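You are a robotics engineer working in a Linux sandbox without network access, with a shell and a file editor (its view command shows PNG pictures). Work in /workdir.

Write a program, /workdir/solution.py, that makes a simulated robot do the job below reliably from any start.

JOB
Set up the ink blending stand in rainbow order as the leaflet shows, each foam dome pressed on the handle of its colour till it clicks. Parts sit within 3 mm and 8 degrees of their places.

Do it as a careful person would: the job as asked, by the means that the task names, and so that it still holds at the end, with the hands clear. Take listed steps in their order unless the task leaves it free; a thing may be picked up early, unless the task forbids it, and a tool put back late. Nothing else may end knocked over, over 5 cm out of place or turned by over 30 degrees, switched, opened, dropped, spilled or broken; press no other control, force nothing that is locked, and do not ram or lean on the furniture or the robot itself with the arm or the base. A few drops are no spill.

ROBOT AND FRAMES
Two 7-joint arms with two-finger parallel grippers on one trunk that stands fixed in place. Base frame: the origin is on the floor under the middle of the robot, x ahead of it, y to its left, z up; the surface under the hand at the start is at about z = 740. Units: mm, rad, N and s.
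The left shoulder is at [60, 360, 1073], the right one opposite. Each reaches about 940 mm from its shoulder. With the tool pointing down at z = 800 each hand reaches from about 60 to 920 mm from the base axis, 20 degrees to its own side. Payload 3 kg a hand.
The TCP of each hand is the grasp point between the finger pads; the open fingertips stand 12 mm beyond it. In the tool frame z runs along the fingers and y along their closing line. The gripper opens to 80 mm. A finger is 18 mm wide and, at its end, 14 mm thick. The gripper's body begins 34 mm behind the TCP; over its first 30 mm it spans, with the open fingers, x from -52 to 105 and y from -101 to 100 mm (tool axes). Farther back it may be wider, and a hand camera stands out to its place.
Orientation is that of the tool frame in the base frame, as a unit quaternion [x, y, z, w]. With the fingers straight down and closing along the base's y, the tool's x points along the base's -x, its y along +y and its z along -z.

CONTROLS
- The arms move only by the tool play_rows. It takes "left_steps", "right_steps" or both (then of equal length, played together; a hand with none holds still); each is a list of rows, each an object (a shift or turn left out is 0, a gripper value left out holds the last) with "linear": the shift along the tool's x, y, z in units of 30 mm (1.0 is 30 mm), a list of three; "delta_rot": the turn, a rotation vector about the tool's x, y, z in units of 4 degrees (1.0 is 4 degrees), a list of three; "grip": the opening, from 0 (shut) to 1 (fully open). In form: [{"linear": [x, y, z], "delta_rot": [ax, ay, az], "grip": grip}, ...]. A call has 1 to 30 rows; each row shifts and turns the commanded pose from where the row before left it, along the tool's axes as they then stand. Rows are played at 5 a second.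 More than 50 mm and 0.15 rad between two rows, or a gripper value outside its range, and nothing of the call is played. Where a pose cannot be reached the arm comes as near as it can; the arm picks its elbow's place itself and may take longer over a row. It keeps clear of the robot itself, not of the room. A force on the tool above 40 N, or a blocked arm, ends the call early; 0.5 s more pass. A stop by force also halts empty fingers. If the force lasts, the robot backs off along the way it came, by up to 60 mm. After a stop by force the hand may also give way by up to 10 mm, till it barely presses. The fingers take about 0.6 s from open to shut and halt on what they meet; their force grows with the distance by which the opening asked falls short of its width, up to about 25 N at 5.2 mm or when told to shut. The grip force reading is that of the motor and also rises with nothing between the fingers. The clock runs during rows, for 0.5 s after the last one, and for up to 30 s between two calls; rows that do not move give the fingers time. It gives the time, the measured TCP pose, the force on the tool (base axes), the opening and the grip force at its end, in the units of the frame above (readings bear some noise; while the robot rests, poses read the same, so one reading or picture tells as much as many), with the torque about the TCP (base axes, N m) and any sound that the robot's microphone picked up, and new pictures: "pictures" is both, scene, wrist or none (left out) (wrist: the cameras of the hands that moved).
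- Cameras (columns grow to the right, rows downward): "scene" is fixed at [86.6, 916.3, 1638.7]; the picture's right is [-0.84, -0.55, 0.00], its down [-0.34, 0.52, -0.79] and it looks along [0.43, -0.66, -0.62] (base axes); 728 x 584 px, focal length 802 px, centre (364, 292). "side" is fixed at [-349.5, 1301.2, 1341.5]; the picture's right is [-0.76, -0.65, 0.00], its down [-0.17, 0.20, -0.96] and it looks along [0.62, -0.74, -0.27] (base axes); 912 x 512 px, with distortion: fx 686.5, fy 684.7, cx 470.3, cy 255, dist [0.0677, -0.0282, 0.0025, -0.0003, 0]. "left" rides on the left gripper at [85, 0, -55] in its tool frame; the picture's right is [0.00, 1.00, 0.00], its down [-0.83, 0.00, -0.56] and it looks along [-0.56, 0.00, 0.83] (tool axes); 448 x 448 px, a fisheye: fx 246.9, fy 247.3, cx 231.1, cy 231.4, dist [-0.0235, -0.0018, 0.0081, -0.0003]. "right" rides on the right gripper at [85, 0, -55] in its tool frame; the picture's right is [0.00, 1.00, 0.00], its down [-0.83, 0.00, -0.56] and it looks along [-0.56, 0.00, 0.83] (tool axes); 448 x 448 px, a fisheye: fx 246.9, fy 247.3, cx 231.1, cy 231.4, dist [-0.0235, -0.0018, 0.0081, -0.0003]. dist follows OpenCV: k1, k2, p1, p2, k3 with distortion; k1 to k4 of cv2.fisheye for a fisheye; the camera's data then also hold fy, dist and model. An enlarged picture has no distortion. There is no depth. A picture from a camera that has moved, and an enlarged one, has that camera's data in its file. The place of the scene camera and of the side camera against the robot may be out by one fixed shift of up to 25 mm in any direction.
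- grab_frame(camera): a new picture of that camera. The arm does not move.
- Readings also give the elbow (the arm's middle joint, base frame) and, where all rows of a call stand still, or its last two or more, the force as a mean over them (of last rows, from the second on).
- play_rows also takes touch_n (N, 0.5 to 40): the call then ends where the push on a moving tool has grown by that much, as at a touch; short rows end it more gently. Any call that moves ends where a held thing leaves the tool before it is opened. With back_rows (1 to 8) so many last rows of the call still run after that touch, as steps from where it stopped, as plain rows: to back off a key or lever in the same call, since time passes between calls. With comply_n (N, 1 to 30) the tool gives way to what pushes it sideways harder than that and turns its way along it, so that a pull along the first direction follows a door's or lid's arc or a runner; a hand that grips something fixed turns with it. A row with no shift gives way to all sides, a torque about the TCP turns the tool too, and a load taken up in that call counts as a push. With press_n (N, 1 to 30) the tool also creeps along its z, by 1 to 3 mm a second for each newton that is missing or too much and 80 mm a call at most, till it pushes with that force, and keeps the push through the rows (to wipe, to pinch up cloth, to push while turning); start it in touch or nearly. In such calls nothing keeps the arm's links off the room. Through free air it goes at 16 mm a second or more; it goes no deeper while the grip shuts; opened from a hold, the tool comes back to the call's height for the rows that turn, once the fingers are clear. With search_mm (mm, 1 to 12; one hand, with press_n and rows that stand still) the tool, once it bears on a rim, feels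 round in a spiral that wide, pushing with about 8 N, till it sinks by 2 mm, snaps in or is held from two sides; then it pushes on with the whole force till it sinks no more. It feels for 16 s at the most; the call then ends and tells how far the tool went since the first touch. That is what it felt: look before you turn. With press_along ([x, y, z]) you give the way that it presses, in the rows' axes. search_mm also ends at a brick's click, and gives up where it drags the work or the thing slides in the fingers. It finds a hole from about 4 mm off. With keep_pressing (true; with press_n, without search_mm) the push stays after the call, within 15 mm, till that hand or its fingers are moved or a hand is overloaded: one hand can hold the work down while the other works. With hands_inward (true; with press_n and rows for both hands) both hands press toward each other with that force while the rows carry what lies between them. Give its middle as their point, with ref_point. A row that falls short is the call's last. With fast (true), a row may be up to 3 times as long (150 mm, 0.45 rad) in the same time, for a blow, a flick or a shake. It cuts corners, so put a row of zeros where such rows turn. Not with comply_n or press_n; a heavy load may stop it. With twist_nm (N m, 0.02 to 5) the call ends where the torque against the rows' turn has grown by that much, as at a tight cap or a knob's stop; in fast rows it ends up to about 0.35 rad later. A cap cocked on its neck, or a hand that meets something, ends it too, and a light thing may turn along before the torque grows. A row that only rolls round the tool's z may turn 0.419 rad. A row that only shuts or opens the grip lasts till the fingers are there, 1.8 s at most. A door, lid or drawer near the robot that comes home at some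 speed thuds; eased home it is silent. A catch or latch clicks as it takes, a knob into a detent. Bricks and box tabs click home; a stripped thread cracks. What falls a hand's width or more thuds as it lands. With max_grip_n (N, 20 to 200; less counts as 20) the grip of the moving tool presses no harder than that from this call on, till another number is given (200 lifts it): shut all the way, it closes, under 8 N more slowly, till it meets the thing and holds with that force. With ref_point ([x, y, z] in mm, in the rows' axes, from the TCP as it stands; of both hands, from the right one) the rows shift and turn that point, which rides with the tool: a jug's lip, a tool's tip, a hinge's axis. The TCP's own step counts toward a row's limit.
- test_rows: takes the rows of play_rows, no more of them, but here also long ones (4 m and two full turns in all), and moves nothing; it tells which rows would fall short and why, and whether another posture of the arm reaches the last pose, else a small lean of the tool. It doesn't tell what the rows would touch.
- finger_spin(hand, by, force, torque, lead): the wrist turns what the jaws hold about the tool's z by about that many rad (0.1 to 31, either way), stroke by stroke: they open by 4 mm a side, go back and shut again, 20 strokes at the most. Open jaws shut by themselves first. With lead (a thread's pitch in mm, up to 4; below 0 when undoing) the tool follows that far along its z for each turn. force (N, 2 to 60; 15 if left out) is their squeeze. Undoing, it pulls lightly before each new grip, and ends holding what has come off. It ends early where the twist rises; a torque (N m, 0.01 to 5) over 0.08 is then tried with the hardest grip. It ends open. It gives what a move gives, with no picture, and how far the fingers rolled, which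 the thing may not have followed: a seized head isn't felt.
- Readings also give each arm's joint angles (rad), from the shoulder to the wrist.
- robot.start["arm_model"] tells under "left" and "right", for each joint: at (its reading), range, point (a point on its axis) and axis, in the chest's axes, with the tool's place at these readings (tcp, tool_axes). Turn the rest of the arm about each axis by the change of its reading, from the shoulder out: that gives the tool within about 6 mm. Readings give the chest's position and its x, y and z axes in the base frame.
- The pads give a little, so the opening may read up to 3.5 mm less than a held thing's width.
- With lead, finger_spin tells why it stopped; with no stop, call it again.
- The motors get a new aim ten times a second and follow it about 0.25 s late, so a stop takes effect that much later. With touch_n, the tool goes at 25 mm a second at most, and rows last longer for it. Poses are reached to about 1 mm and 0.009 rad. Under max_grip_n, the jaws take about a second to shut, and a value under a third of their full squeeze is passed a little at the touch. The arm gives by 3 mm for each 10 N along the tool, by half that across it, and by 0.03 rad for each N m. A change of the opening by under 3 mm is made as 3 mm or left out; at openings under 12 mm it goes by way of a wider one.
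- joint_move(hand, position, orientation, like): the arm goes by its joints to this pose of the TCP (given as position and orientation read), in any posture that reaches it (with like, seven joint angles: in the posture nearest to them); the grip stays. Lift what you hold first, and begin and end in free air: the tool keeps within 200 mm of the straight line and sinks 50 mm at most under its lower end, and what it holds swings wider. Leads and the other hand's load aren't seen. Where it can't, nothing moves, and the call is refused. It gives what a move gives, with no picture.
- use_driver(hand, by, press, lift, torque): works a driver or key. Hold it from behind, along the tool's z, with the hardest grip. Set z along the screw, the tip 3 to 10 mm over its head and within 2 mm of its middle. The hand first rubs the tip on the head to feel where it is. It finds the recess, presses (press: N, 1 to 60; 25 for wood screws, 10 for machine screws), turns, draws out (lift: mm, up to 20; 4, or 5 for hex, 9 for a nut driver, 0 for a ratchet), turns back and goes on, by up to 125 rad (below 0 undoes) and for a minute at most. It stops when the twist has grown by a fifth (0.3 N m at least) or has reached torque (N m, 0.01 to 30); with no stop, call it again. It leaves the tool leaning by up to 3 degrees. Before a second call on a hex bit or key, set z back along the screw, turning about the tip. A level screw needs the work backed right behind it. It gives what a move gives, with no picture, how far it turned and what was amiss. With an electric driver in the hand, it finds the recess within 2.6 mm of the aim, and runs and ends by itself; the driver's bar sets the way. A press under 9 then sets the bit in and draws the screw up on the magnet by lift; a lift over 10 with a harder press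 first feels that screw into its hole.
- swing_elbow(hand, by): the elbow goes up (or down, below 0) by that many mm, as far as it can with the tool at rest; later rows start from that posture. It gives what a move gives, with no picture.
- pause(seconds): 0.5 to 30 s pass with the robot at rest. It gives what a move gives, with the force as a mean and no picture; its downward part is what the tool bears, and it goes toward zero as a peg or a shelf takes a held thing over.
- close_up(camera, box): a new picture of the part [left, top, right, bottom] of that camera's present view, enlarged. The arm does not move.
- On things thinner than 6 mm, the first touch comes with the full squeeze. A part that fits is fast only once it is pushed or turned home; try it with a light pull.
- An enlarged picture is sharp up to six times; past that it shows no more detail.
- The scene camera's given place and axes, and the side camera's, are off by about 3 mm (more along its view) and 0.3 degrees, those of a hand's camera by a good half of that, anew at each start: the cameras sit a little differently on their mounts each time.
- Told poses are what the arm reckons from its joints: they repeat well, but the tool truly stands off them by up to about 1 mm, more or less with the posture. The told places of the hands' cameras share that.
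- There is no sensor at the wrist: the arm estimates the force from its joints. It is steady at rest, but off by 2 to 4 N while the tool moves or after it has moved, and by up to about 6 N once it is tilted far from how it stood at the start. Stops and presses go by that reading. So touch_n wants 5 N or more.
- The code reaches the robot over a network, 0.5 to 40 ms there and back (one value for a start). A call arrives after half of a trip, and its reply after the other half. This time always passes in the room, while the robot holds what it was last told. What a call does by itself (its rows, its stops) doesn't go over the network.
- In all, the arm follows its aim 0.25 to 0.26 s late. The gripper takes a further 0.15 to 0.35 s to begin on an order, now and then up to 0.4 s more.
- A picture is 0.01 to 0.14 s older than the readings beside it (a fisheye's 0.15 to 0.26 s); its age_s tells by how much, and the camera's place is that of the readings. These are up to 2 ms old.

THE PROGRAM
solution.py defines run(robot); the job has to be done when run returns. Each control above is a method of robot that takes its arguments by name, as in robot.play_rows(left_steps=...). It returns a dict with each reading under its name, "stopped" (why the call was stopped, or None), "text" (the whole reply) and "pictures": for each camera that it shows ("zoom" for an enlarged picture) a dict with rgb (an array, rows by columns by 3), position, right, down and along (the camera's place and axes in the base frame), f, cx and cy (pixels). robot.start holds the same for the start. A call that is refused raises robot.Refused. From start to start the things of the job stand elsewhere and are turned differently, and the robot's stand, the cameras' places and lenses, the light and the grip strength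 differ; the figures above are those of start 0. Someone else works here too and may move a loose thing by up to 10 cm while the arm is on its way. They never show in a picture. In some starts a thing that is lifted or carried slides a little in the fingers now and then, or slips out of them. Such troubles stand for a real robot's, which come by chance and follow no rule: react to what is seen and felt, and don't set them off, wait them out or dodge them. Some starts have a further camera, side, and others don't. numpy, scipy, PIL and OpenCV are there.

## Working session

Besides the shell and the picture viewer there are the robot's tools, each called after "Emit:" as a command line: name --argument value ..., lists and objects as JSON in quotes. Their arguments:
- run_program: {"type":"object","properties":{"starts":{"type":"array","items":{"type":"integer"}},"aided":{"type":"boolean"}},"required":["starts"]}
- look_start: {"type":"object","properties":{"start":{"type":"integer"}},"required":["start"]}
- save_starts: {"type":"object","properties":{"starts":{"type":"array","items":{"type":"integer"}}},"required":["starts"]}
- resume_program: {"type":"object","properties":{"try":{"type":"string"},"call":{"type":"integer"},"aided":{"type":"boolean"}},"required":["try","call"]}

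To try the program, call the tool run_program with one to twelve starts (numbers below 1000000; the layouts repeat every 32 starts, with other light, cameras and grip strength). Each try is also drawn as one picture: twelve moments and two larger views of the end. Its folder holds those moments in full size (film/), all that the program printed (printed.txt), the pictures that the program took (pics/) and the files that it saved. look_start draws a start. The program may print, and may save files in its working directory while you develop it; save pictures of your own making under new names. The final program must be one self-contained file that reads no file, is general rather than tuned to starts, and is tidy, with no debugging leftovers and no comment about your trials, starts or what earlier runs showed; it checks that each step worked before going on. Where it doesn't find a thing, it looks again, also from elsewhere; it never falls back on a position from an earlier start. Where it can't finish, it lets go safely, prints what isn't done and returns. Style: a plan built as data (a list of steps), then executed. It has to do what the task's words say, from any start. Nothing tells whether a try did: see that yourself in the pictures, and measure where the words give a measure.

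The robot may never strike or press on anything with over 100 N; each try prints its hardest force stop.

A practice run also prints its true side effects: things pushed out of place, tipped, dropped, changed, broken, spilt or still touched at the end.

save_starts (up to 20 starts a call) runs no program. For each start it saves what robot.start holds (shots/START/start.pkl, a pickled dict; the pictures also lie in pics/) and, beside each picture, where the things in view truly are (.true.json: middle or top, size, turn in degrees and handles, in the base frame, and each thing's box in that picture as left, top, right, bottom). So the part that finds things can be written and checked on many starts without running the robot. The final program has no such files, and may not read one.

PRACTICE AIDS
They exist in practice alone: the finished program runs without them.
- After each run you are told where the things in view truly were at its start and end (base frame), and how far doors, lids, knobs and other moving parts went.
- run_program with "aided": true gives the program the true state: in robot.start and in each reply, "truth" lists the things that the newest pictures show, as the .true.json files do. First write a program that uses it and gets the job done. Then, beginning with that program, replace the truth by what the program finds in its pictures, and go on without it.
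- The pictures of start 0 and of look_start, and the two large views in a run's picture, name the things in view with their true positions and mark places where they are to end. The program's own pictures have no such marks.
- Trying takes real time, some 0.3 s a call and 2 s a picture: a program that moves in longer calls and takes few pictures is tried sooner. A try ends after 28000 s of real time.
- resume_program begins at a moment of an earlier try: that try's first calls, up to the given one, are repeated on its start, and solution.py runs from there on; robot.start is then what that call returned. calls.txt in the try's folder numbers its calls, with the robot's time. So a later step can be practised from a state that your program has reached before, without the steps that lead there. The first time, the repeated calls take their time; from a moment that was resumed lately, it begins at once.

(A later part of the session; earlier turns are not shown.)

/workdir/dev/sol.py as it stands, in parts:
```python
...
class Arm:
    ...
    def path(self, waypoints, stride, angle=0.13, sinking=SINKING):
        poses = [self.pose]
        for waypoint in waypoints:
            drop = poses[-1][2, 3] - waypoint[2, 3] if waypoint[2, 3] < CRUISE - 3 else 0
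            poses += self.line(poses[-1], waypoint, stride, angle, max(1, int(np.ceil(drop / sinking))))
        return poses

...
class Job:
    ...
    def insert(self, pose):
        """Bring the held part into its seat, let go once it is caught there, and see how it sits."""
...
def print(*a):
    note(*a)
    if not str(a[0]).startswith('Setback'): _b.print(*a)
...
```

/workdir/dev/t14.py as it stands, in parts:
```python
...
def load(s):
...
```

```bash
cd /workdir && sed -n 330,700p src/60_job.py
```

```text
    def choose_place(self, ways, arm, part, hold):
        """The best pose for the tool out of those that a method of the planner gives, or None."""
        costs, poses = ways(self.planner(part), arm, hold)
        costs = costs + effort(arm, poses)
        option = self.first_in_reach([Option(costs[k], arm, poses[k]) for k in np.argsort(costs)])
        note("    place", ways.__name__, option and describe(option))  # dev
        return option and option.pose

    def let_go(self):
        arm, part = self.load.arm, self.load.part
        part.pose, self.load = self.load.pose, None
        arm.grip(max(arm.width, GRIPS[part.kind].width) + 8)
        arm.go(*[shifted(arm.pose, Z * up) for up in (5, 12, 24, 44)])

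    def put_down(self, pose):
        """Set the held part down on a free spot, starting from a pose of the tool that leads there."""
        load, arm, part = self.load, self.load.arm, self.load.part
        for _ in range(3):
            goal = pose @ np.linalg.inv(load.hold)
            self.travel(arm, shifted(pose, Z * 30))
            self.check_hold()
            if alike(goal @ load.hold, pose, 6, 8):
                arm.go(shifted(goal @ load.hold, Z * 12), stride=10)
                arm.feel(shifted(goal @ load.hold, -Z * 0.5), stride=2.5)
                self.let_go()
                part.pose = shifted(part.pose, Z * (TABLE - np.concatenate(part.lumps())[:, 2].min()))
                return
            pose = self.choose_place(Planner.standings, arm, part, load.hold)
            if pose is None:
                break
        raise Setback(f"the {part} has slid in the fingers")

    def offer(self):
        """Hold the part out to the other hand; returns the pose in which that can take it."""
        load, giver, planner = self.load, self.load.arm, self.planner(self.load.part)
        arms, planned = (giver, self.other(giver)), load.hold
        pairs = [(cost + extra, pair) for extra, hold in zip(*planner.takeovers(planned))
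                 for cost, pair in meetings(arms, np.array([planned, hold]), MEETING)]
        if pairs:
            give, take = min(pairs, key=lambda rated: rated[0])[1]
            self.travel(giver, self.inside(giver, shifted(give, Y * giver.sign * 60)))
            giver.swing_to(give, INWARD_JOINTS)
            self.check_hold()
            if alike(planned, load.hold, 4, 12):
                load.hold = planned
            for hold in planner.takeovers(load.hold)[1]:
                if alike(load.pose @ hold, take, 40, 45):
                    return load.pose @ hold
        raise Setback(f"the other hand cannot get at the {load.part}")

    def hand_over(self):
        """Pass the held part to the other hand, which takes it the right way up."""
        load, giver, taker, grip = self.load, self.load.arm, self.other(self.load.arm), GRIPS[self.load.part.kind]
        take, opening = self.offer(), grip.width + 2 * GAP
        taker.swing_to(take @ frame(-Z * 130), INWARD_JOINTS)
        taker.go(take @ frame(-Z * 60), opening=opening)
        taker.feel(take @ frame(-Z * 30), stride=5)
        taker.feel(take)
        taken = apart(taker.pose, take) < 4
        if taken:
            taker.grip(grip.squeeze)
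            taken = taker.width > grip.empty
        note("    taken", taken, r1(taker.pose[:3, 3] - take[:3, 3]), taker.width, giver.width, self.readings["left_wrist_force"], self.readings["right_wrist_force"], "sight", r1(giver.pose[:3, 2], 2), r1(take[:3, 2], 2))  # dev
        if taken:
            self.load = Load(taker, load.part, np.linalg.inv(load.pose) @ taker.pose, load.source)
        free = giver if taken else taker
        free.grip(opening)
        free.go(*[free.pose @ frame(-Z * back) for back in (12, 35, 130)])
        self.rise()
        self.check_hold()
        if not taken:
            raise Setback(f"the other hand has missed the {load.part}")

    def line_up(self):
        """Hover over the seat till one picture shows the held part and its seat lined up.

        Returns the tool's goal, and how far above that the fingers have room to open.
        """
        load, arm, part = self.load, self.load.arm, self.load.part
        hover = GRIPS[part.kind].rim + 24
        for attempt in range(5):
            pose = self.choose_place(Planner.seatings, arm, part, load.hold)
            if pose is None:
                break
            seat = self.world.seat(part)
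            lift = (pose @ np.linalg.inv(load.hold) - seat)[2, 3]
            pose = shifted(pose, -Z * lift)
            if attempt and alike(shifted(pose, Z * hover), arm.pose, 2 + attempt, 2.5 * attempt):
                return pose, lift
            self.travel(arm, shifted(pose, Z * hover))
            view = arm.look_closely(seat[:3, 3] + Z * hover / 2, 62)
            if not self.check_hold(view):
                raise Setback(f"the {part} is not in the fingers as it should be")
            self.check_seat(view)
        raise Setback(f"the {part} cannot be lined up with its seat")

    def insert(self, pose):
        """Bring the held part into its seat, let go once it is caught there, and see how it sits."""
        arm, part, grip = self.load.arm, self.load.part, GRIPS[self.load.part.kind]
        self.travel(arm, shifted(pose, Z * (grip.rim + 55)))
        view = arm.look()
        if not self.check_stand(view):
            self.find_stand()
        self.check_around(view, pose[:3, 3], part)
        arm.clicked = False
        for nudge in NUDGES:
            pose, lift = self.line_up()
            pose = shifted(pose, unit(pose[:3, 0] * [1, 1, 0]) * nudge)
            arm.settle(shifted(pose, Z * (grip.rim + 3)))
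            short = arm.feel(shifted(pose, -Z * 0.5), stride=grip.rim / 6) - 0.5
            note("    down nudge", nudge, r1(arm.pose[:3, 3] - pose[:3, 3]), "F", self.readings[arm.side + "_wrist_force"], "click", arm.clicked, "w", arm.width, "lift", r1(lift))  # dev
            if short < grip.caught or arm.clicked:
                break
            arm.go(shifted(arm.pose, Z * 24), stride=8)
        else:
            raise Setback(f"the {part} does not go into its seat")
        if short < lift - 1:
            arm.go(shifted(arm.pose, Z * (min(lift, grip.caught) - short)))
        self.let_go()
        part.clicked = arm.clicked
        self.check_part(part, arm.look_closely(part.middle, 62))

    def deliver(self, direct):
        """Bring the held part to its seat or, if that cannot be, to a better place."""
        if is_upset(self.load.hold):
            self.hand_over()
        load = self.load
        for rated, act in [(Planner.seatings, self.insert)] * direct + [(Planner.standings, self.put_down)]:
            pose = self.choose_place(rated, load.arm, load.part, load.hold)
            if pose is not None:
                return act(pose)
        raise Setback(f"there is no place for the {load.part} as it is held")

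    def move(self, part, direct):
        """Take a part one move on: to its seat if `direct` and that can be done, else to a free spot."""
        note(part, "" if direct else "ASIDE", "t", self.readings["time"], "q3", [r1(a.joints[2]) for a in self.arms], "real", round(_time.time() - T0))  # dev
        if part.pose is None:
            self.hunt(part)
        grasp = self.approach(part, direct)
        if grasp:
            self.pick(part, grasp)
            self.deliver(grasp.direct)

    def clear_around(self, point, part):
        """Move aside the nearest loose part that can be taken; tell whether there was one."""
        for other in self.world.loose_near(point, 150, part):
            if self.planner(other).grasps(False):
                self.move(other, False)
                return True
        return False

    def rise(self):
        """Bring the hands clear of the things, and upright if they have met, the empty one first."""
        for arm in sorted(self.arms, key=self.holds):
            if arm.pose[2, 3] < CRUISE - 5:
                try:
                    arm.go(shifted(arm.pose, Z * 12), at_height(arm.pose, CRUISE))
                except Stuck:
                    self.retire(arm)
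            elif arm.pose[1, 2] * arm.sign < -0.3 and arm.pose[2, 3] > CRUISE + 30:
                if self.holds(arm):
                    arm.go(self.inside(arm, arm.pose))
                else:
                    arm.swing_to(arm.rest)

    def lower_and_let_go(self):
        arm, part = self.load.arm, self.load.part
        arm.feel(at_height(arm.pose, TABLE + 14), stride=5)
        part.last_place = arm.pose[:3, 3]
        try:
            self.let_go()
        finally:
            part.pose = None

    def drop_off(self):
        """Lay the held part down on a free spot or where it came from, whichever way up it is."""
        arm = self.load.arm
        spots = sorted(self.planner(self.load.part).spots, key=lambda spot: apart(spot, arm.pose)) + [self.load.source]
        poses = [self.inside(arm, frame((*spot[:2, 3], TABLE + 90), arm.pose[:3, :3])) for spot in spots]
        option = self.first_in_reach([Option(0, arm, pose) for pose in poses])
        if option is None:
            raise Setback(f"no free spot for the {self.load.part} is in reach")
        self.travel(arm, option.pose)
        self.lower_and_let_go()

    def recover(self, setback):
        """After a setback: raise the hands, and set down what is still held, in ever plainer ways."""
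        for attempt in range(7):
            print(f"Setback: {setback}")
            try:
                if self.load and attempt > 3:
                    self.lower_and_let_go()
                self.rise()
                if self.load:
                    self.unwind(self.load.arm)
                    self.check_hold()
                    self.deliver(False) if attempt < 2 else self.drop_off()
                elif isinstance(setback, Stuck):
                    self.park()
                return
            except self.troubles as further:
                setback = further
        raise GiveUp(setback)

    # ------------------------------------------------------------ steps

    def survey(self):
        """Calibrate the hands' cameras and find the room, the stand and the parts."""
        shots = self.sweep()
        for arm in self.arms:
            own = [view for taker, view in shots if taker is arm]
            arm.white = table_white([view.picture for view in own])
            arm.offset = camera_offset([View(v.picture, v.tool, v.opening, np.zeros(3), arm.white) for v in own])
        views = [View(view.picture, view.tool, view.opening, arm.offset, arm.white) for arm, view in shots]
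        self.world.find_room(views)
        if not self.world.find_stand(views):
            self.find_stand(GiveUp)
        self.world.find_parts(self.world.parts, views)

    def seat(self, kind, colour):
        """Bring a part into its seat, moving aside what is in the way."""
        part = self.world.part(kind, colour)
        for _ in range(6):
            if part.done or part.hunts > 1 or kind == "dome" and not self.world.part("handle", colour).done:
                return
            try:
                if not self.planner(part).seat_is_free():
                    self.clear_around(self.world.seat(part)[:3, 3], part)
                try:
                    self.move(part, True)
                except NoWay:
                    if not self.clear_around(part.middle, part):
                        return
            except self.troubles as setback:
                self.recover(setback)

    def keep_in_reach(self, kind, colour):
        """Move a part aside if it could hardly be taken once the handles stand in the stand."""
        part = self.world.part(kind, colour)
        if part.pose is not None and not part.done and apart(part.pose, self.world.stand) < 330:
            handles = [replace(handle, pose=self.world.seat(handle)) for handle in self.world.parts
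                       if handle.kind == "handle" and (kind == "dome" or handle is not part)]
            later = self.planner(part, [lump for handle in handles for lump in handle.lumps()]).grasps(False)
            now = self.planner(part).grasps(False)
            if now and (not later or later[0].cost > now[0].cost + 5):
                self.move(part, False)

    def press(self, colour):
        """Press a dome that sits on its stud with the shut fingers, harder each time, till it clicks."""
        dome = self.world.part("dome", colour)
        if not dome.done or dome.clicked:
            return
        hold = frame(Z * (23 + 12), DOWN)
        for arm in sorted(self.arms, key=lambda arm: arm is not self.last_arm):
            pose = self.choose_place(Planner.seatings, arm, dome, hold)
            if pose is not None:
                break
        else:
            raise Setback(f"there is no way to press the {dome}")
        self.travel(arm, shifted(pose, Z * 24))
        arm.grip(0)
        arm.go(shifted(pose, Z * 7))
        dome.clicked = arm.press((15, 23, 30, 30))
        if not dome.clicked:
            raise Setback(f"the {dome} has not clicked")

    def inspect(self):
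        """Look at all that should be in the stand by now."""
        for pair in np.split(np.arange(6), 3):
            place = carry(self.world.stand, [COLUMNS[pair].mean(), 0, 40])
            if not self.face(self.last_arm, place, 0):
                continue
            if not self.check_stand(self.last_arm.look()):
                self.find_stand()
                continue
            for k in pair:
                view = self.last_arm.look_closely(carry(self.world.stand, [COLUMNS[k], 10, 50]), 75)
                ink, handle, dome = (self.world.part(kind, RAINBOW[k]) for kind in SEATS)
                for part in (ink, dome if dome.done else handle):
                    if part.done and self.world.clear_view(view, part.middle, part).sees(part.middle):
                        self.check_part(part, view, 2.0)

    def park(self):
        for arm in sorted(self.arms, key=lambda arm: arm is not self.last_arm):
            self.retire(arm)
            self.unwind(arm)


def build_plan():
    """The leaflet's steps in their order; a step that finds its work done passes, so repeats only mend."""
    inks = [("seat", "ink", colour) for colour in RAINBOW]
    handles = [("seat", "handle", colour) for colour in RAINBOW]
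    domes = [step for colour in RAINBOW for step in (("seat", "dome", colour), ("press", colour))]
    room = [("keep_in_reach", kind, colour) for kind in ("dome", "handle") for colour in RAINBOW]
    return ([("survey",)] + inks * 2 + room + handles * 2 + domes * 2
            + [("inspect",)] + (inks + handles + domes) * 2 + [("park",)])


def run(robot):
    job = Job(robot)
    try:
        for step, *arguments in build_plan():
            try:
                getattr(job, step)(*arguments)
            except job.troubles as setback:
                job.recover(setback)
    except GiveUp as reason:
        print(f"Stopped: {reason}")
    left = [str(part) for part in job.world.parts if not part.done or part.kind == "dome" and not part.clicked]
    print("Not done: " + ", ".join(left) if left else "All parts are in their places.")
```

```bash
cd /workdir && ls runs | tail -30 && ls runs/022_start38 runs/022_start38/film && cat dev/mont.py dev/odd.sh
```

```text
018_start6
019_start0
019_start1
019_start10
019_start2
019_start3
019_start5
019_start7
019_start8
020_start36
020_start38
020_start41
020_start43
020_start44
020_start45
020_start46
020_start47
021_start38
022_start32
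022_start33
022_start34
022_start35
022_start37
022_start38
022_start39
022_start40
022_start42
022_start43
022_start68
022_start73
runs/022_start38:
calls.txt
film
film.png
log.txt
pics
printed.txt
solution.py

runs/022_start38/film:
00_0s.png
01_37s.png
02_78s.png
03_102s.png
04_140s.png
05_178s.png
06_285s.png
07_359s.png
08_502s.png
09_623s.png
10_810s.png
11_861s.png
import sys,cv2,numpy as np,os,glob
def mont(files,out,cols=4,size=None):
    ims=[]
    for f in files:
        im=cv2.imread(f) if isinstance(f,str) else f
        if size: 
            s=size/max(im.shape[:2]); im=cv2.resize(im,None,fx=s,fy=s,interpolation=cv2.INTER_AREA if s<1 else cv2.INTER_CUBIC)
        im=im.copy()
        if isinstance(f,str): cv2.putText(im,os.path.basename(f)[:-4],(4,14),0,.45,(0,0,255),1)
        ims.append(im)
    H=max(i.shape[0] for i in ims);W=max(i.shape[1] for i in ims)
    rows=(len(ims)+cols-1)//cols
    M=np.zeros((H*rows,W*min(cols,len(ims)),3),np.uint8)
    for k,i in enumerate(ims): M[k//cols*H:k//cols*H+i.shape[0],k%cols*W:k%cols*W+i.shape[1]]=i
    cv2.imwrite(out,M)
if __name__=='__main__':
    # mont.py run cols size names...
    d=glob.glob('/workdir/runs/%s*'%sys.argv[1])[0]
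    fs=[]
    for n in sys.argv[4:]: fs+=sorted(glob.glob(d+'/pics/%s*.png'%n))+sorted(glob.glob(d+'/%s*.png'%n))
    mont(fs,'/workdir/pics/z.png',int(sys.argv[2]),int(sys.argv[3]) or None)
#!/bin/bash
for d in runs/$1_start*; do echo "== $d $(tail -1 $d/log.txt | cut -c1-100)"; grep -n "Setback\|leant\|ASIDE\|    stand\|taken\|out of reach\|False \[\|refused\|swung .*400.0\|nudge [^0]\|pressed [23]\|studied.*False" $d/log.txt | sed 's/did not get there: stopped in row [0-9]* ([a-z]* hand)//; s/; the commanded.*//; s/  */ /g' | cut -c1-${2:-100} | head -${3:-16}; done
```

```bash
cd /workdir && python3 -c "
import cv2,glob
for d in sorted(glob.glob('runs/022_start*'))[:2]:
    f=sorted(glob.glob(d+'/film/11_*'))[0]; print(f,cv2.imread(f).shape, cv2.imread(d+'/film.png').shape)
"; ls runs/022_start38/pics | tail -12
```

```text
runs/022_start32/film/11_747s.png (400, 640, 3) (1000, 1280, 3)
runs/022_start33/film/11_920s.png (400, 640, 3) (1000, 1280, 3)
675_right.json
675_right.png
676_zoom.json
676_zoom.png
677_zoom.json
677_zoom.png
680_right.json
680_right.png
681_zoom.json
681_zoom.png
682_zoom.json
682_zoom.png
```

View /workdir/runs/022_start38/film.png

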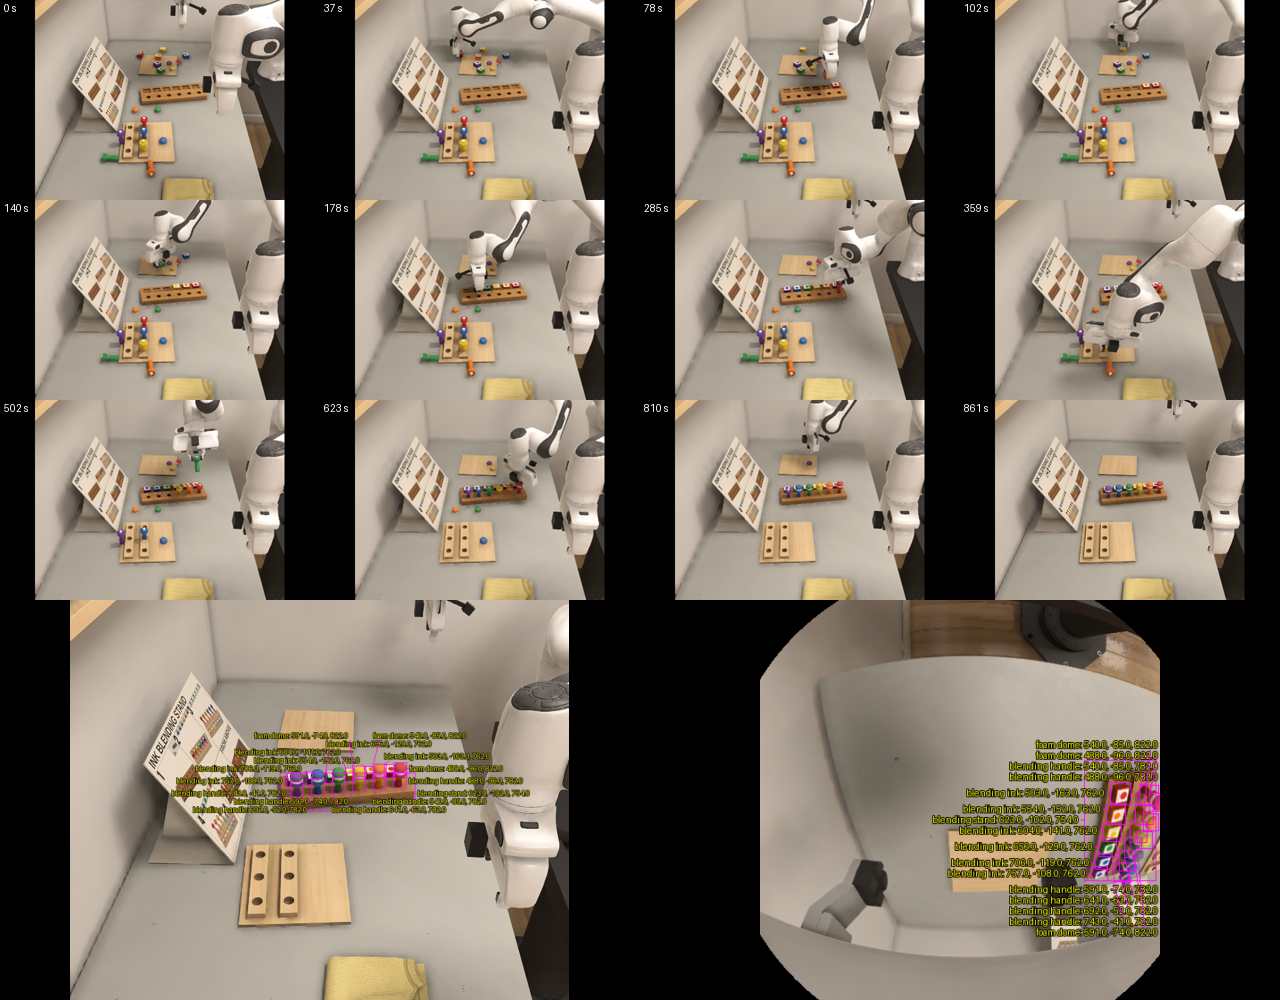

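```bash
cd /workdir && cat > dev/ends.py <<'EOF'
import sys,glob,cv2,numpy as np
sys.path.insert(0,'/workdir/dev')
rows=[]
ds=sorted(glob.glob('/workdir/runs/%s_start*'%sys.argv[1]),key=lambda d:int(d.split('start')[1]))
if len(sys.argv)>2: ds=ds[int(sys.argv[2]):int(sys.argv[3])]
for d in ds:
    z=sorted(glob.glob(d+'/pics/*_zoom.png'),key=lambda f:int(f.split('/')[-1].split('_')[0]))[-6:]
    ims=[cv2.resize(cv2.imread(f),(200,200),interpolation=cv2.INTER_AREA) for f in z]
    e=cv2.imread(sorted(glob.glob(d+'/film/11_*'))[0])
    e=cv2.resize(e[60:340,150:500],(250,200),interpolation=cv2.INTER_CUBIC)
    r=np.hstack([e]+ims)
    cv2.putText(r,d.split('/')[-1],(4,14),0,.5,(0,0,255),1)
    rows.append(r)
cv2.imwrite('/workdir/pics/ends.png',np.vstack(rows))
EOF
python3 dev/ends.py 022 0 6
```

```text
(no output)
```

View /workdir/pics/ends.png

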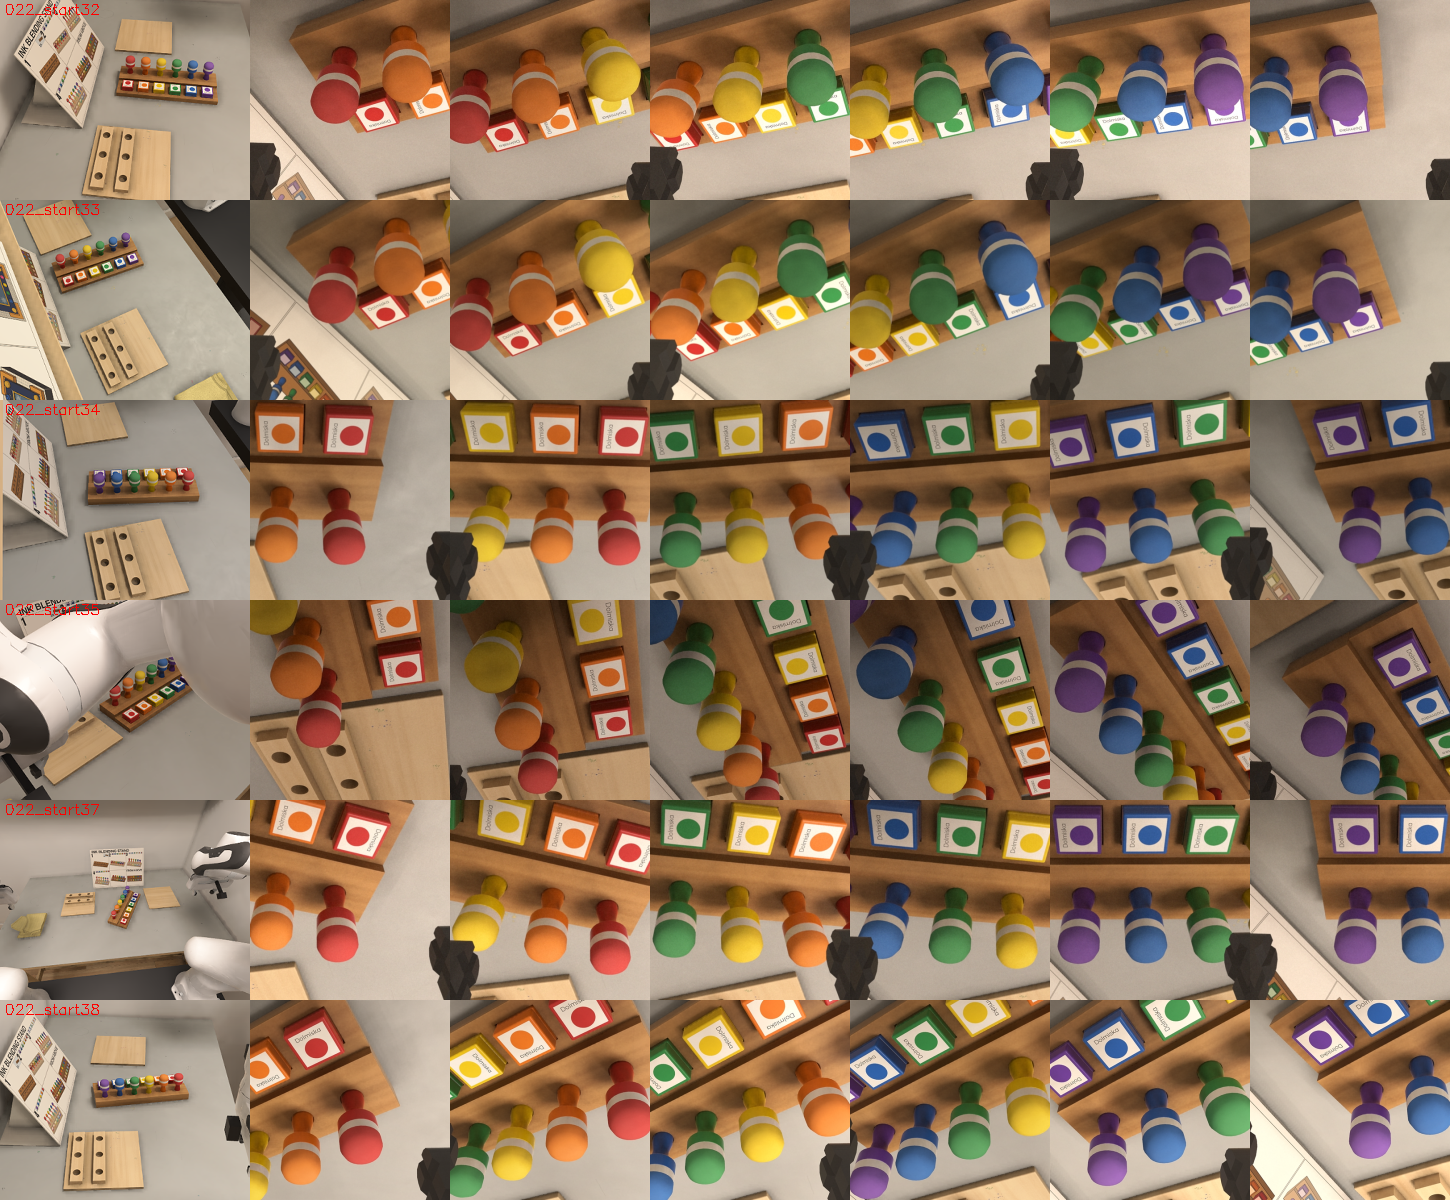

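```bash
cd /workdir && ls pics | head -80; ls start0/pics; ls shots | head -50; cat start0/pics/000_scene.json | head -40
```

```text
ends.png
m0.png
m1.png
z.png
z2.png
000_left.json
000_left.png
000_right.json
000_right.png
000_scene.json
000_scene.png
000_side.json
000_side.png
0
1
10
11
12
13
14
15
2
3
4
5
6
7
8
9
{"position": [86.6, 916.3, 1638.7], "right": [-0.8372, -0.5469, 0.0], "down": [-0.3386, 0.5182, -0.7854], "along": [0.4295, -0.6575, -0.619], "f": 802.3, "cx": 364.0, "cy": 292.0, "age_s": 0.033}
```

```bash
cd /workdir && ls runs | head -20; ls runs/001*/pics runs/002*/pics runs/003*/pics | head -80; ls shots/0 shots/0/pics; python3 -c "
import json
d=json.load(open('shots/0/pics/000_scene.true.json'))
print(json.dumps(d)[:2500])"
```

```text
002_start1
003_start1
004_start6
005_start0
006_start0
007_start0
008_start0
008_start3
009_start0
009_start1
009_start10
009_start11
009_start2
009_start3
009_start4
009_start5
009_start6
009_start7
009_start8
009_start9
runs/002_start1/pics:
000_left.json
000_left.png
000_right.json
000_right.png
000_scene.json
000_scene.png
000_side.json
000_side.png

runs/003_start1/pics:
000_left.json
000_left.png
000_right.json
000_right.png
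000_scene.json
000_scene.png
000_side.json
000_side.png
001_zoom.json
001_zoom.png
002_zoom.json
002_zoom.png
003_zoom.json
003_zoom.png
004_zoom.json
004_zoom.png
005_zoom.json
005_zoom.png
shots/0:
pics
start.pkl

shots/0/pics:
000_left.json
000_left.png
000_left.true.json
000_right.json
000_right.png
000_right.true.json
000_scene.json
000_scene.png
000_scene.true.json
000_side.json
000_side.png
000_side.true.json
{"time_s": 0.0, "things": [{"name": "blending stand", "centre": [571.0, -97.0, 754.0], "size": [330.0, 130.0, 28.0], "yaw": 179.0, "tilt": 0, "foot_top_z": [740.0, 768.0], "box": [358, 241, 559, 356]}, {"name": "blending ink", "centre": [870.0, -477.0, 752.0], "size": [36.0, 36.0, 24.0], "yaw": -58.0, "tilt": 0, "foot_top_z": [740.0, 764.0], "box": [409, 152, 426, 168]}, {"name": "blending handle", "centre": [625.0, 225.0, 783.0], "size": [32.0, 32.0, 68.0], "yaw": -137.0, "tilt": 0, "foot_top_z": [749.0, 817.0], "box": [314, 359, 335, 400]}, {"name": "blending ink", "centre": [615.0, -428.0, 761.0], "size": [36.0, 36.0, 24.0], "yaw": -30.0, "tilt": 0, "foot_top_z": [749.0, 773.0], "box": [507, 189, 526, 211]}, {"name": "blending handle", "centre": [777.0, 415.0, 774.0], "size": [32.0, 32.0, 68.0], "yaw": 91.0, "tilt": 0, "foot_top_z": [740.0, 809.0], "box": [148, 400, 173, 442]}, {"name": "blending ink", "centre": [536.0, -543.0, 752.0], "size": [36.0, 36.0, 24.0], "yaw": -32.0, "tilt": 0, "foot_top_z": [740.0, 764.0], "box": [558, 179, 583, 200]}, {"name": "blending handle", "centre": [677.0, 288.0, 783.0], "size": [32.0, 32.0, 68.0], "yaw": -90.0, "tilt": 0, "foot_top_z": [749.0, 817.0], "box": [259, 371, 282, 406]}, {"name": "blending ink", "centre": [696.0, -473.0, 761.0], "size": [36.0, 36.0, 24.0], "yaw": 165.0, "tilt": 0, "foot_top_z": [749.0, 773.0],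 "box": [475, 172, 480, 185]}, {"name": "blending handle", "centre": [669.0, 54.0, 774.0], "size": [32.0, 32.0, 68.0], "yaw": -89.0, "tilt": 0, "foot_top_z": [740.0, 809.0], "box": [353, 294, 372, 331]}, {"name": "blending ink", "centre": [541.0, -213.0, 752.0], "size": [36.0, 36.0, 24.0], "yaw": -135.0, "tilt": 0, "foot_top_z": [740.0, 764.0], "box": [487, 256, 513, 279]}, {"name": "blending handle", "centre": [677.0, 220.0, 783.0], "size": [32.0, 32.0, 68.0], "yaw": -90.0, "tilt": 0, "foot_top_z": [749.0, 817.0], "box": [288, 344, 309, 379]}, {"name": "blending ink", "centre": [714.0, -342.0, 761.0], "size": [36.0, 36.0, 24.0], "yaw": 18.0, "tilt": 0, "foot_top_z": [749.0, 773.0], "box": [440, 194, 461, 215]}, {"name": "blending handle", "centre": [664.0, 360.0, 774.0], "size": [32.0, 32.0, 68.0], "yaw": -112.0, "tilt": 0, "foot_top_z": [740.0, 809.0], "box": [235, 408, 258, 450]}, {"name": "foam dome", "centre": [525.0, -364.0, 751.0], "size": [32.0, 32.0, 23.0], "yaw": 83.0, "tilt": 0, "foot_top_z": [740.0, 763.0], "box": [532, 225, 549, 241]}, {"name": "foam dome", "centre": [863.0, 249.0, 751.0],ls: cannot access 'runs/001*/pics': No such file or directory
```

```bash
cd /workdir && python3 dev/mont.py 003 3 520 00[1-5]_zoom
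```

```text
(no output)
```

View /workdir/pics/z.png

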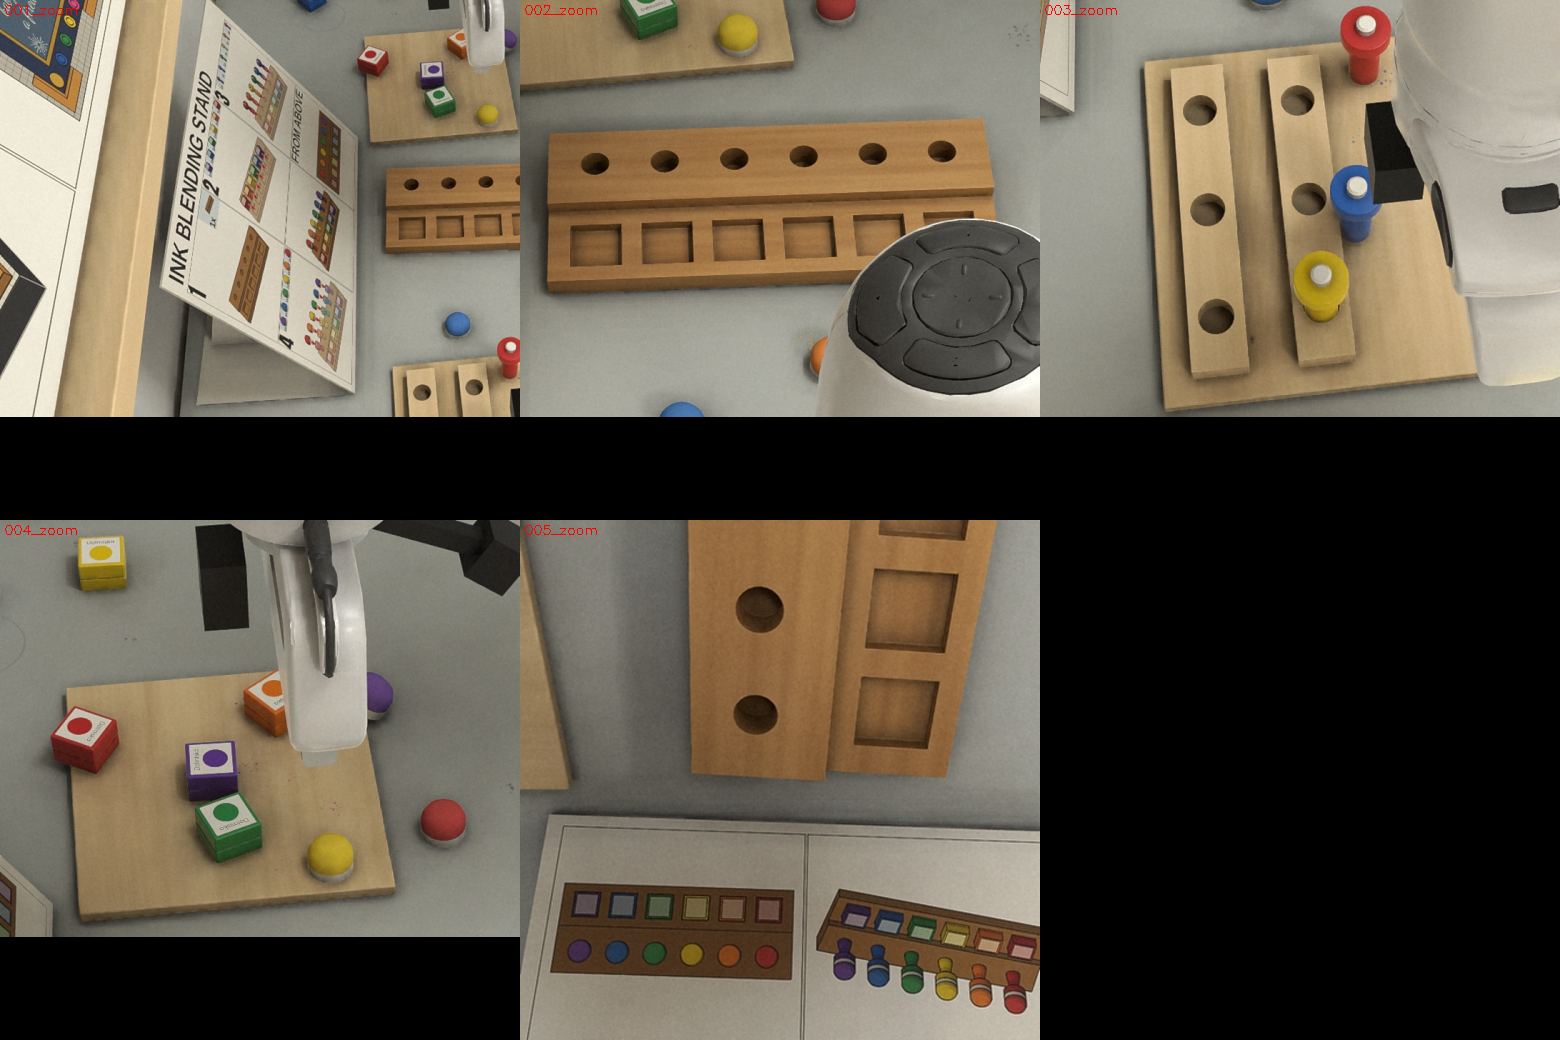

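```bash
cd /workdir && python3 dev/ends.py 022 6 12; wc -l runs/022*/log.txt; cut -c1-60 runs/022_start37/log.txt | awk '{print $1,$2}' | sort | uniq -c | sort -rn | head
```

```text
   282 runs/022_start32/log.txt
   334 runs/022_start33/log.txt
   318 runs/022_start34/log.txt
   361 runs/022_start35/log.txt
   613 runs/022_start37/log.txt
   309 runs/022_start38/log.txt
   377 runs/022_start39/log.txt
   318 runs/022_start40/log.txt
   319 runs/022_start42/log.txt
   325 runs/022_start43/log.txt
   322 runs/022_start68/log.txt
   318 runs/022_start73/log.txt
  4196 total
    332 ! t
     62 place seatings
     22 grasp right
     19 down nudge
     16 grasp left
      8 seen purple
      6 shut 35.3
      6 seen yellow
      6 seen red
      6 seen orange
```

View /workdir/pics/ends.png

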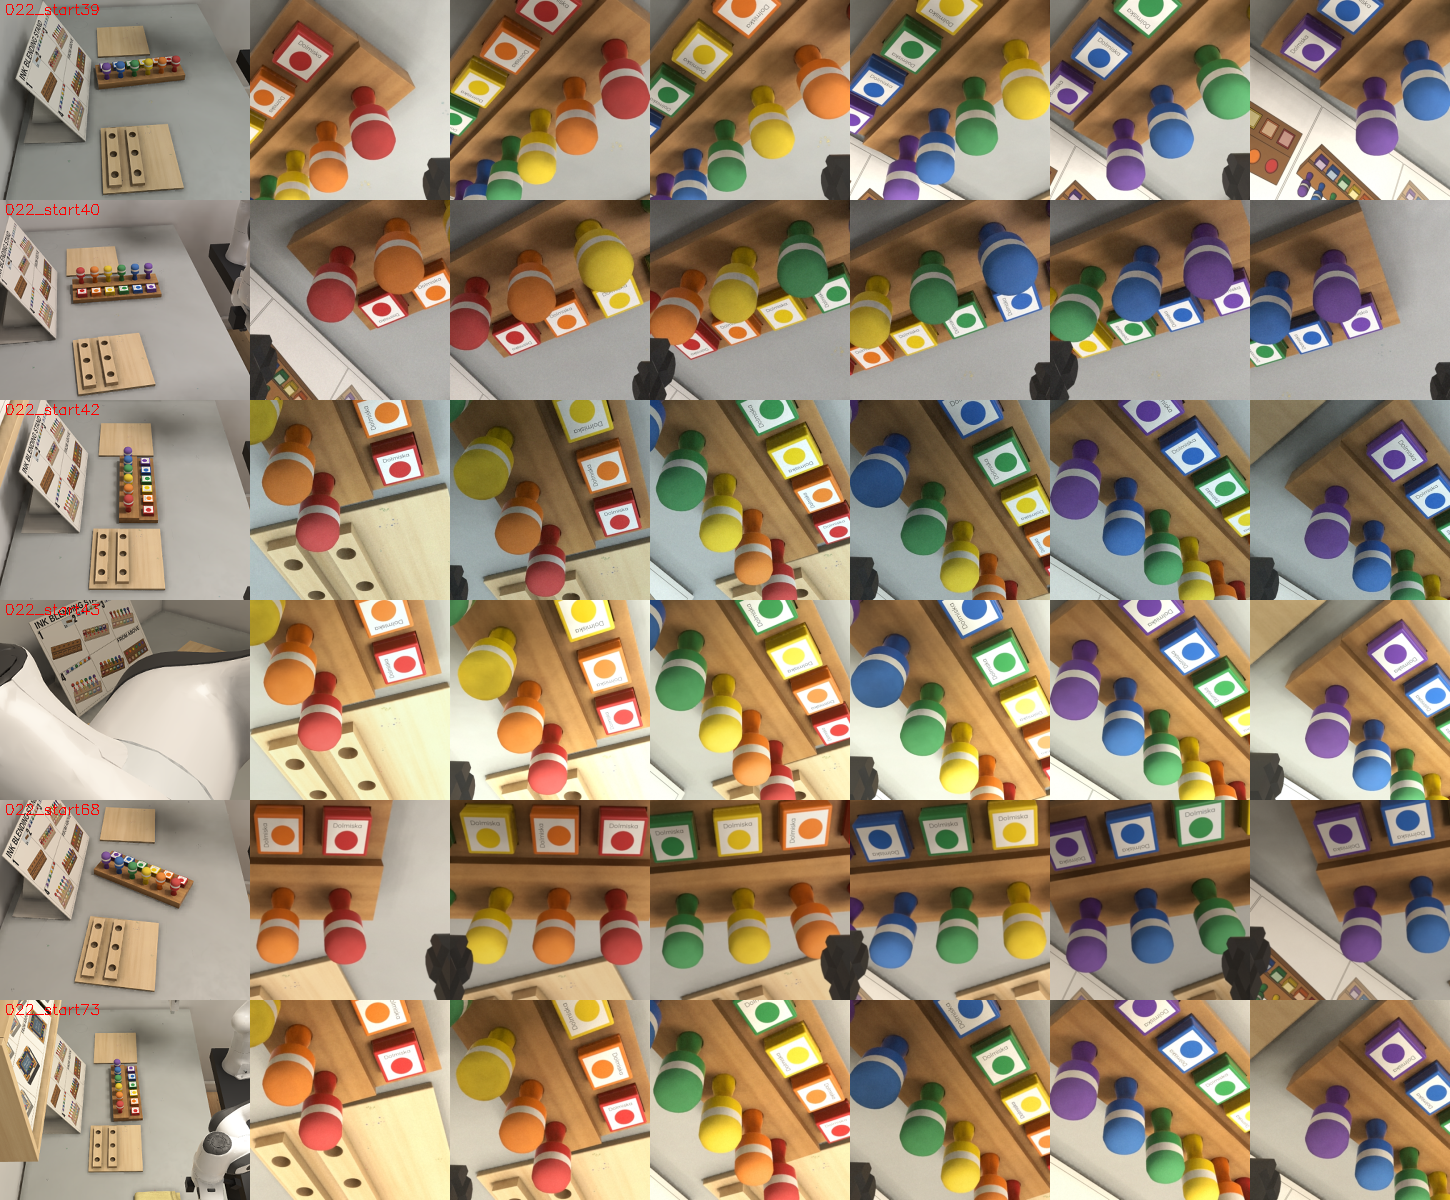

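```bash
cd /workdir && grep '!' runs/022_start37/log.txt | cut -c1-260 | head -8; cat dev/devnotes.py; grep '!' runs/022_start37/log.txt | cut -d' ' -f8- | cut -c1-60 | sort | uniq -c | sort -rn | head
```

```text
    ! t 24.7  {'head pan, tilt': [-0.105, 0.805]} [-0.5, 0.5, -0.8]
    ! t 28.9  {'head pan, tilt': [-0.105, 0.805]} [1.0, -1.0, -1.6]
    ! t 31.3  {'head pan, tilt': [-0.105, 0.805]} [2.2, -0.9, -0.7]
    ! t 32.6  {'head pan, tilt': [-0.105, 0.805]} [1.9, -1.0, 0.2]
    ! t 34.9  {'head pan, tilt': [-0.105, 0.805]} [1.3, -1.1, 0.0]
    ! t 36.5  {'head pan, tilt': [-0.105, 0.805]} [1.4, -1.3, -0.5]
    ! t 38.3  {'head pan, tilt': [-0.105, 0.805]} [0.9, -2.0, -1.4]
    ! t 42.7  {'head pan, tilt': [-0.105, 0.805]} [0.7, -0.1, -0.4]

# dev helpers
import time as _time
import builtins as _b
def note(*a):
    with open('log.txt', 'a') as f: _b.print(*a, file=f)
def print(*a):
    note(*a)
    if not str(a[0]).startswith('Setback'): _b.print(*a)
def note_reply(arm, reply):
    extra = {k: v for k, v in reply.items() if not k.startswith(('left', 'right', 'chest', 'truth', 'pictures', 'text', 'time', 'stop'))}
    if reply['stopped'] or extra: note('    ! t', reply['time'], (reply['stopped'] or '').split(';')[0][:90], extra, reply[arm.side + '_wrist_force'])
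    if arm.side == 'right' and reply['right_elbow'][1] < -540: note('    elbow out', r1(reply['right_elbow'], 0), r1(arm.joints))
def r1(v, n=1): return np.round(v, n).tolist()
T0 = _time.time()
def describe(o):
    return '%s c%.1f %s tilt %d roll %d bend %d o%d%s' % (o.arm.side, o.cost, r1(o.pose[:3, 3], 0), np.degrees(np.arccos(min(1, -o.pose[2, 2]))), o.arm.roll(o.pose) / DEG, o.arm.bend(o.pose) / DEG, o.opening, ' direct' if o.direct else '')
      2  {'head pan, tilt': [-0.105, 0.805]} [2.1, -0.3, -0.5]
      2  {'head pan, tilt': [-0.105, 0.805]} [-0.7, 1.2, -0.6]
      1 stopped in row 9 (right hand): the force on the tool changed
      1 stopped in row 8 (right hand): the force on the tool changed
      1 stopped in row 8 (left hand): the force on the tool changed 
      1 stopped in row 7 (right hand): the force on the tool changed
      1 stopped in row 7 (left hand): the force on the tool changed 
      1  {'head pan, tilt': [-0.105, 0.805]} [3.5, 0.4, -0.3]
      1  {'head pan, tilt': [-0.105, 0.805]} [3.2, -0.4, 0.3]
      1  {'head pan, tilt': [-0.105, 0.805]} [2.9, 0.1, -0.3]
```

```bash
cd /workdir && grep -l "no place" runs/02*/log.txt runs/019*/log.txt; f=$(grep -l "no place" runs/022*/log.txt | head -1); n=$(grep -n "no place" $f | head -1 | cut -d: -f1); sed -n "$((n-16)),$((n+26))p" $f | cut -c1-170
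```

```text
runs/020_start43/log.txt
runs/022_start42/log.txt
runs/022_start43/log.txt
    hold [0.7, -0.3, 26.7] [0.4, -0.3, 26.9] axis [0.3, 0.3] was [0.3, -0.3, 26.9] sup 1.0 w 34.9
    place seatings right c2.0 [591.0, -215.0, 782.0] tilt 0 roll 29 bend 24 o0
    place seatings right c1.2 [591.0, -215.0, 782.0] tilt 0 roll 29 bend 24 o0
    hold [1.0, -0.6, 26.7] [0.5, -0.6, 27.0] axis [0.3, 0.4] was [0.4, -0.3, 26.9] sup 1.0 w 34.9
    place seatings right c1.2 [591.0, -215.0, 782.0] tilt 0 roll 29 bend 24 o0
    ! t 144.5 stopped in row 8 (right hand): the force on the tool changed by as much as was asked {} [1.4, 1.2, 2.2]
    down nudge 0 [0.5, -0.2, 3.3] F [1.4, 1.2, 2.2] click False w 34.9 lift 4.6
    result green ink True [-0.3, 0.6, 0.1] tilt 0.5 sup 1.0
blue ink  t 148.5 q3 [-0.4, 0.1] real 256
    grasp right c17.2 [915.0, -483.0, 765.0] tilt 33 roll 12 bend 29 o54
    seen blue ink [923.3, -479.1, 739.6] tilt 1.0 sup 1.0 moved 0.7
    grasp right c17.6 [916.0, -484.0, 764.0] tilt 37 roll 11 bend 28 o54
    seen blue ink [922.6, -480.3, 739.3] tilt 4.1 sup 0.83 moved 1.4
    shut 36.2 44.4 at [0.6, -0.1, 1.4]
    hold [8.6, 4.5, 27.2] [11.9, 4.3, 25.1] axis [-41.9, -6.5] was [9.7, 2.5, 24.9] sup 0.97 w 36.2
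    place standings None
Setback: there is no place for the blue ink as it is held
    hold [9.1, 4.5, 26.6] [10.9, 4.5, 25.4] axis [-41.9, -6.2] was [11.9, 4.3, 25.1] sup 1.0 w 36.2
    place standings None
Setback: there is no place for the blue ink as it is held
    hold [9.1, 4.5, 26.4] [10.2, 4.5, 25.7] axis [-41.8, -6.0] was [10.9, 4.5, 25.4] sup 1.0 w 36.2
    place standings None
Setback: there is no place for the blue ink as it is held
    hold [9.0, 4.5, 26.6] [9.9, 4.5, 26.0] axis [-41.7, -6.0] was [10.2, 4.5, 25.7] sup 1.0 w 36.2
    ! t 190.2 stopped in row 12 (right hand): the force on the tool changed by as much as was asked {} [2.3, -0.8, -0.5]
blue ink  t 193.1 q3 [-0.4, -0.0] real 338
    studied blue ink [436.0, -287.0, 755.0] 3 sup [0.78] ([436.2, -285.8, 752.3], [0.04, -0.03, 1.0])
    grasp right c2.1 [437.0, -286.0, 767.0] tilt 2 roll 85 bend 8 o48 direct
    seen blue ink [436.5, -285.0, 740.0] tilt 0.4 sup 1.0 moved 1.0
    grasp right c1.7 [437.0, -285.0, 767.0] tilt 0 roll 84 bend 5 o48 direct
    seen blue ink [436.5, -285.3, 740.0] tilt 0.3 sup 1.0 moved 0.3
    shut 34.9 45.1 at [0.2, 0.1, -0.2]
    hold [0.2, -0.6, 26.9] [-0.0, -0.6, 27.0] axis [0.0, 0.1] was [-0.1, 0.1, 26.8] sup 1.0 w 34.9
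    place seatings right c2.0 [590.0, -268.0, 782.0] tilt 0 roll 34 bend 23 o0
    place seatings right c1.2 [591.0, -268.0, 782.0] tilt 0 roll 34 bend 23 o0
    hold [0.1, -0.5, 26.8] [-0.0, -0.5, 26.9] axis [0.2, 0.3] was [-0.0, -0.6, 27.0] sup 1.0 w 34.9
    place seatings right c1.2 [591.0, -268.0, 782.0] tilt 0 roll 34 bend 23 o0
    down nudge 0 [-0.1, 0.9, 0.0] F [1.0, 0.4, 3.1] click False w 34.9 lift 4.8
    result blue ink True [-1.1, 0.3, -0.1] tilt 0.5 sup 1.0
purple ink  t 239.4 q3 [-0.4, -0.4] real 414
    grasp right c2.0 [617.0, -521.0, 776.0] tilt 1 roll -2 bend 24 o48 direct
    seen purple ink [618.4, -521.2, 749.1] tilt 0.3 sup 1.0 moved 0.8
    grasp right c1.3 [618.0, -521.0, 776.0] tilt 0 roll -3 bend 26 o48 direct
```

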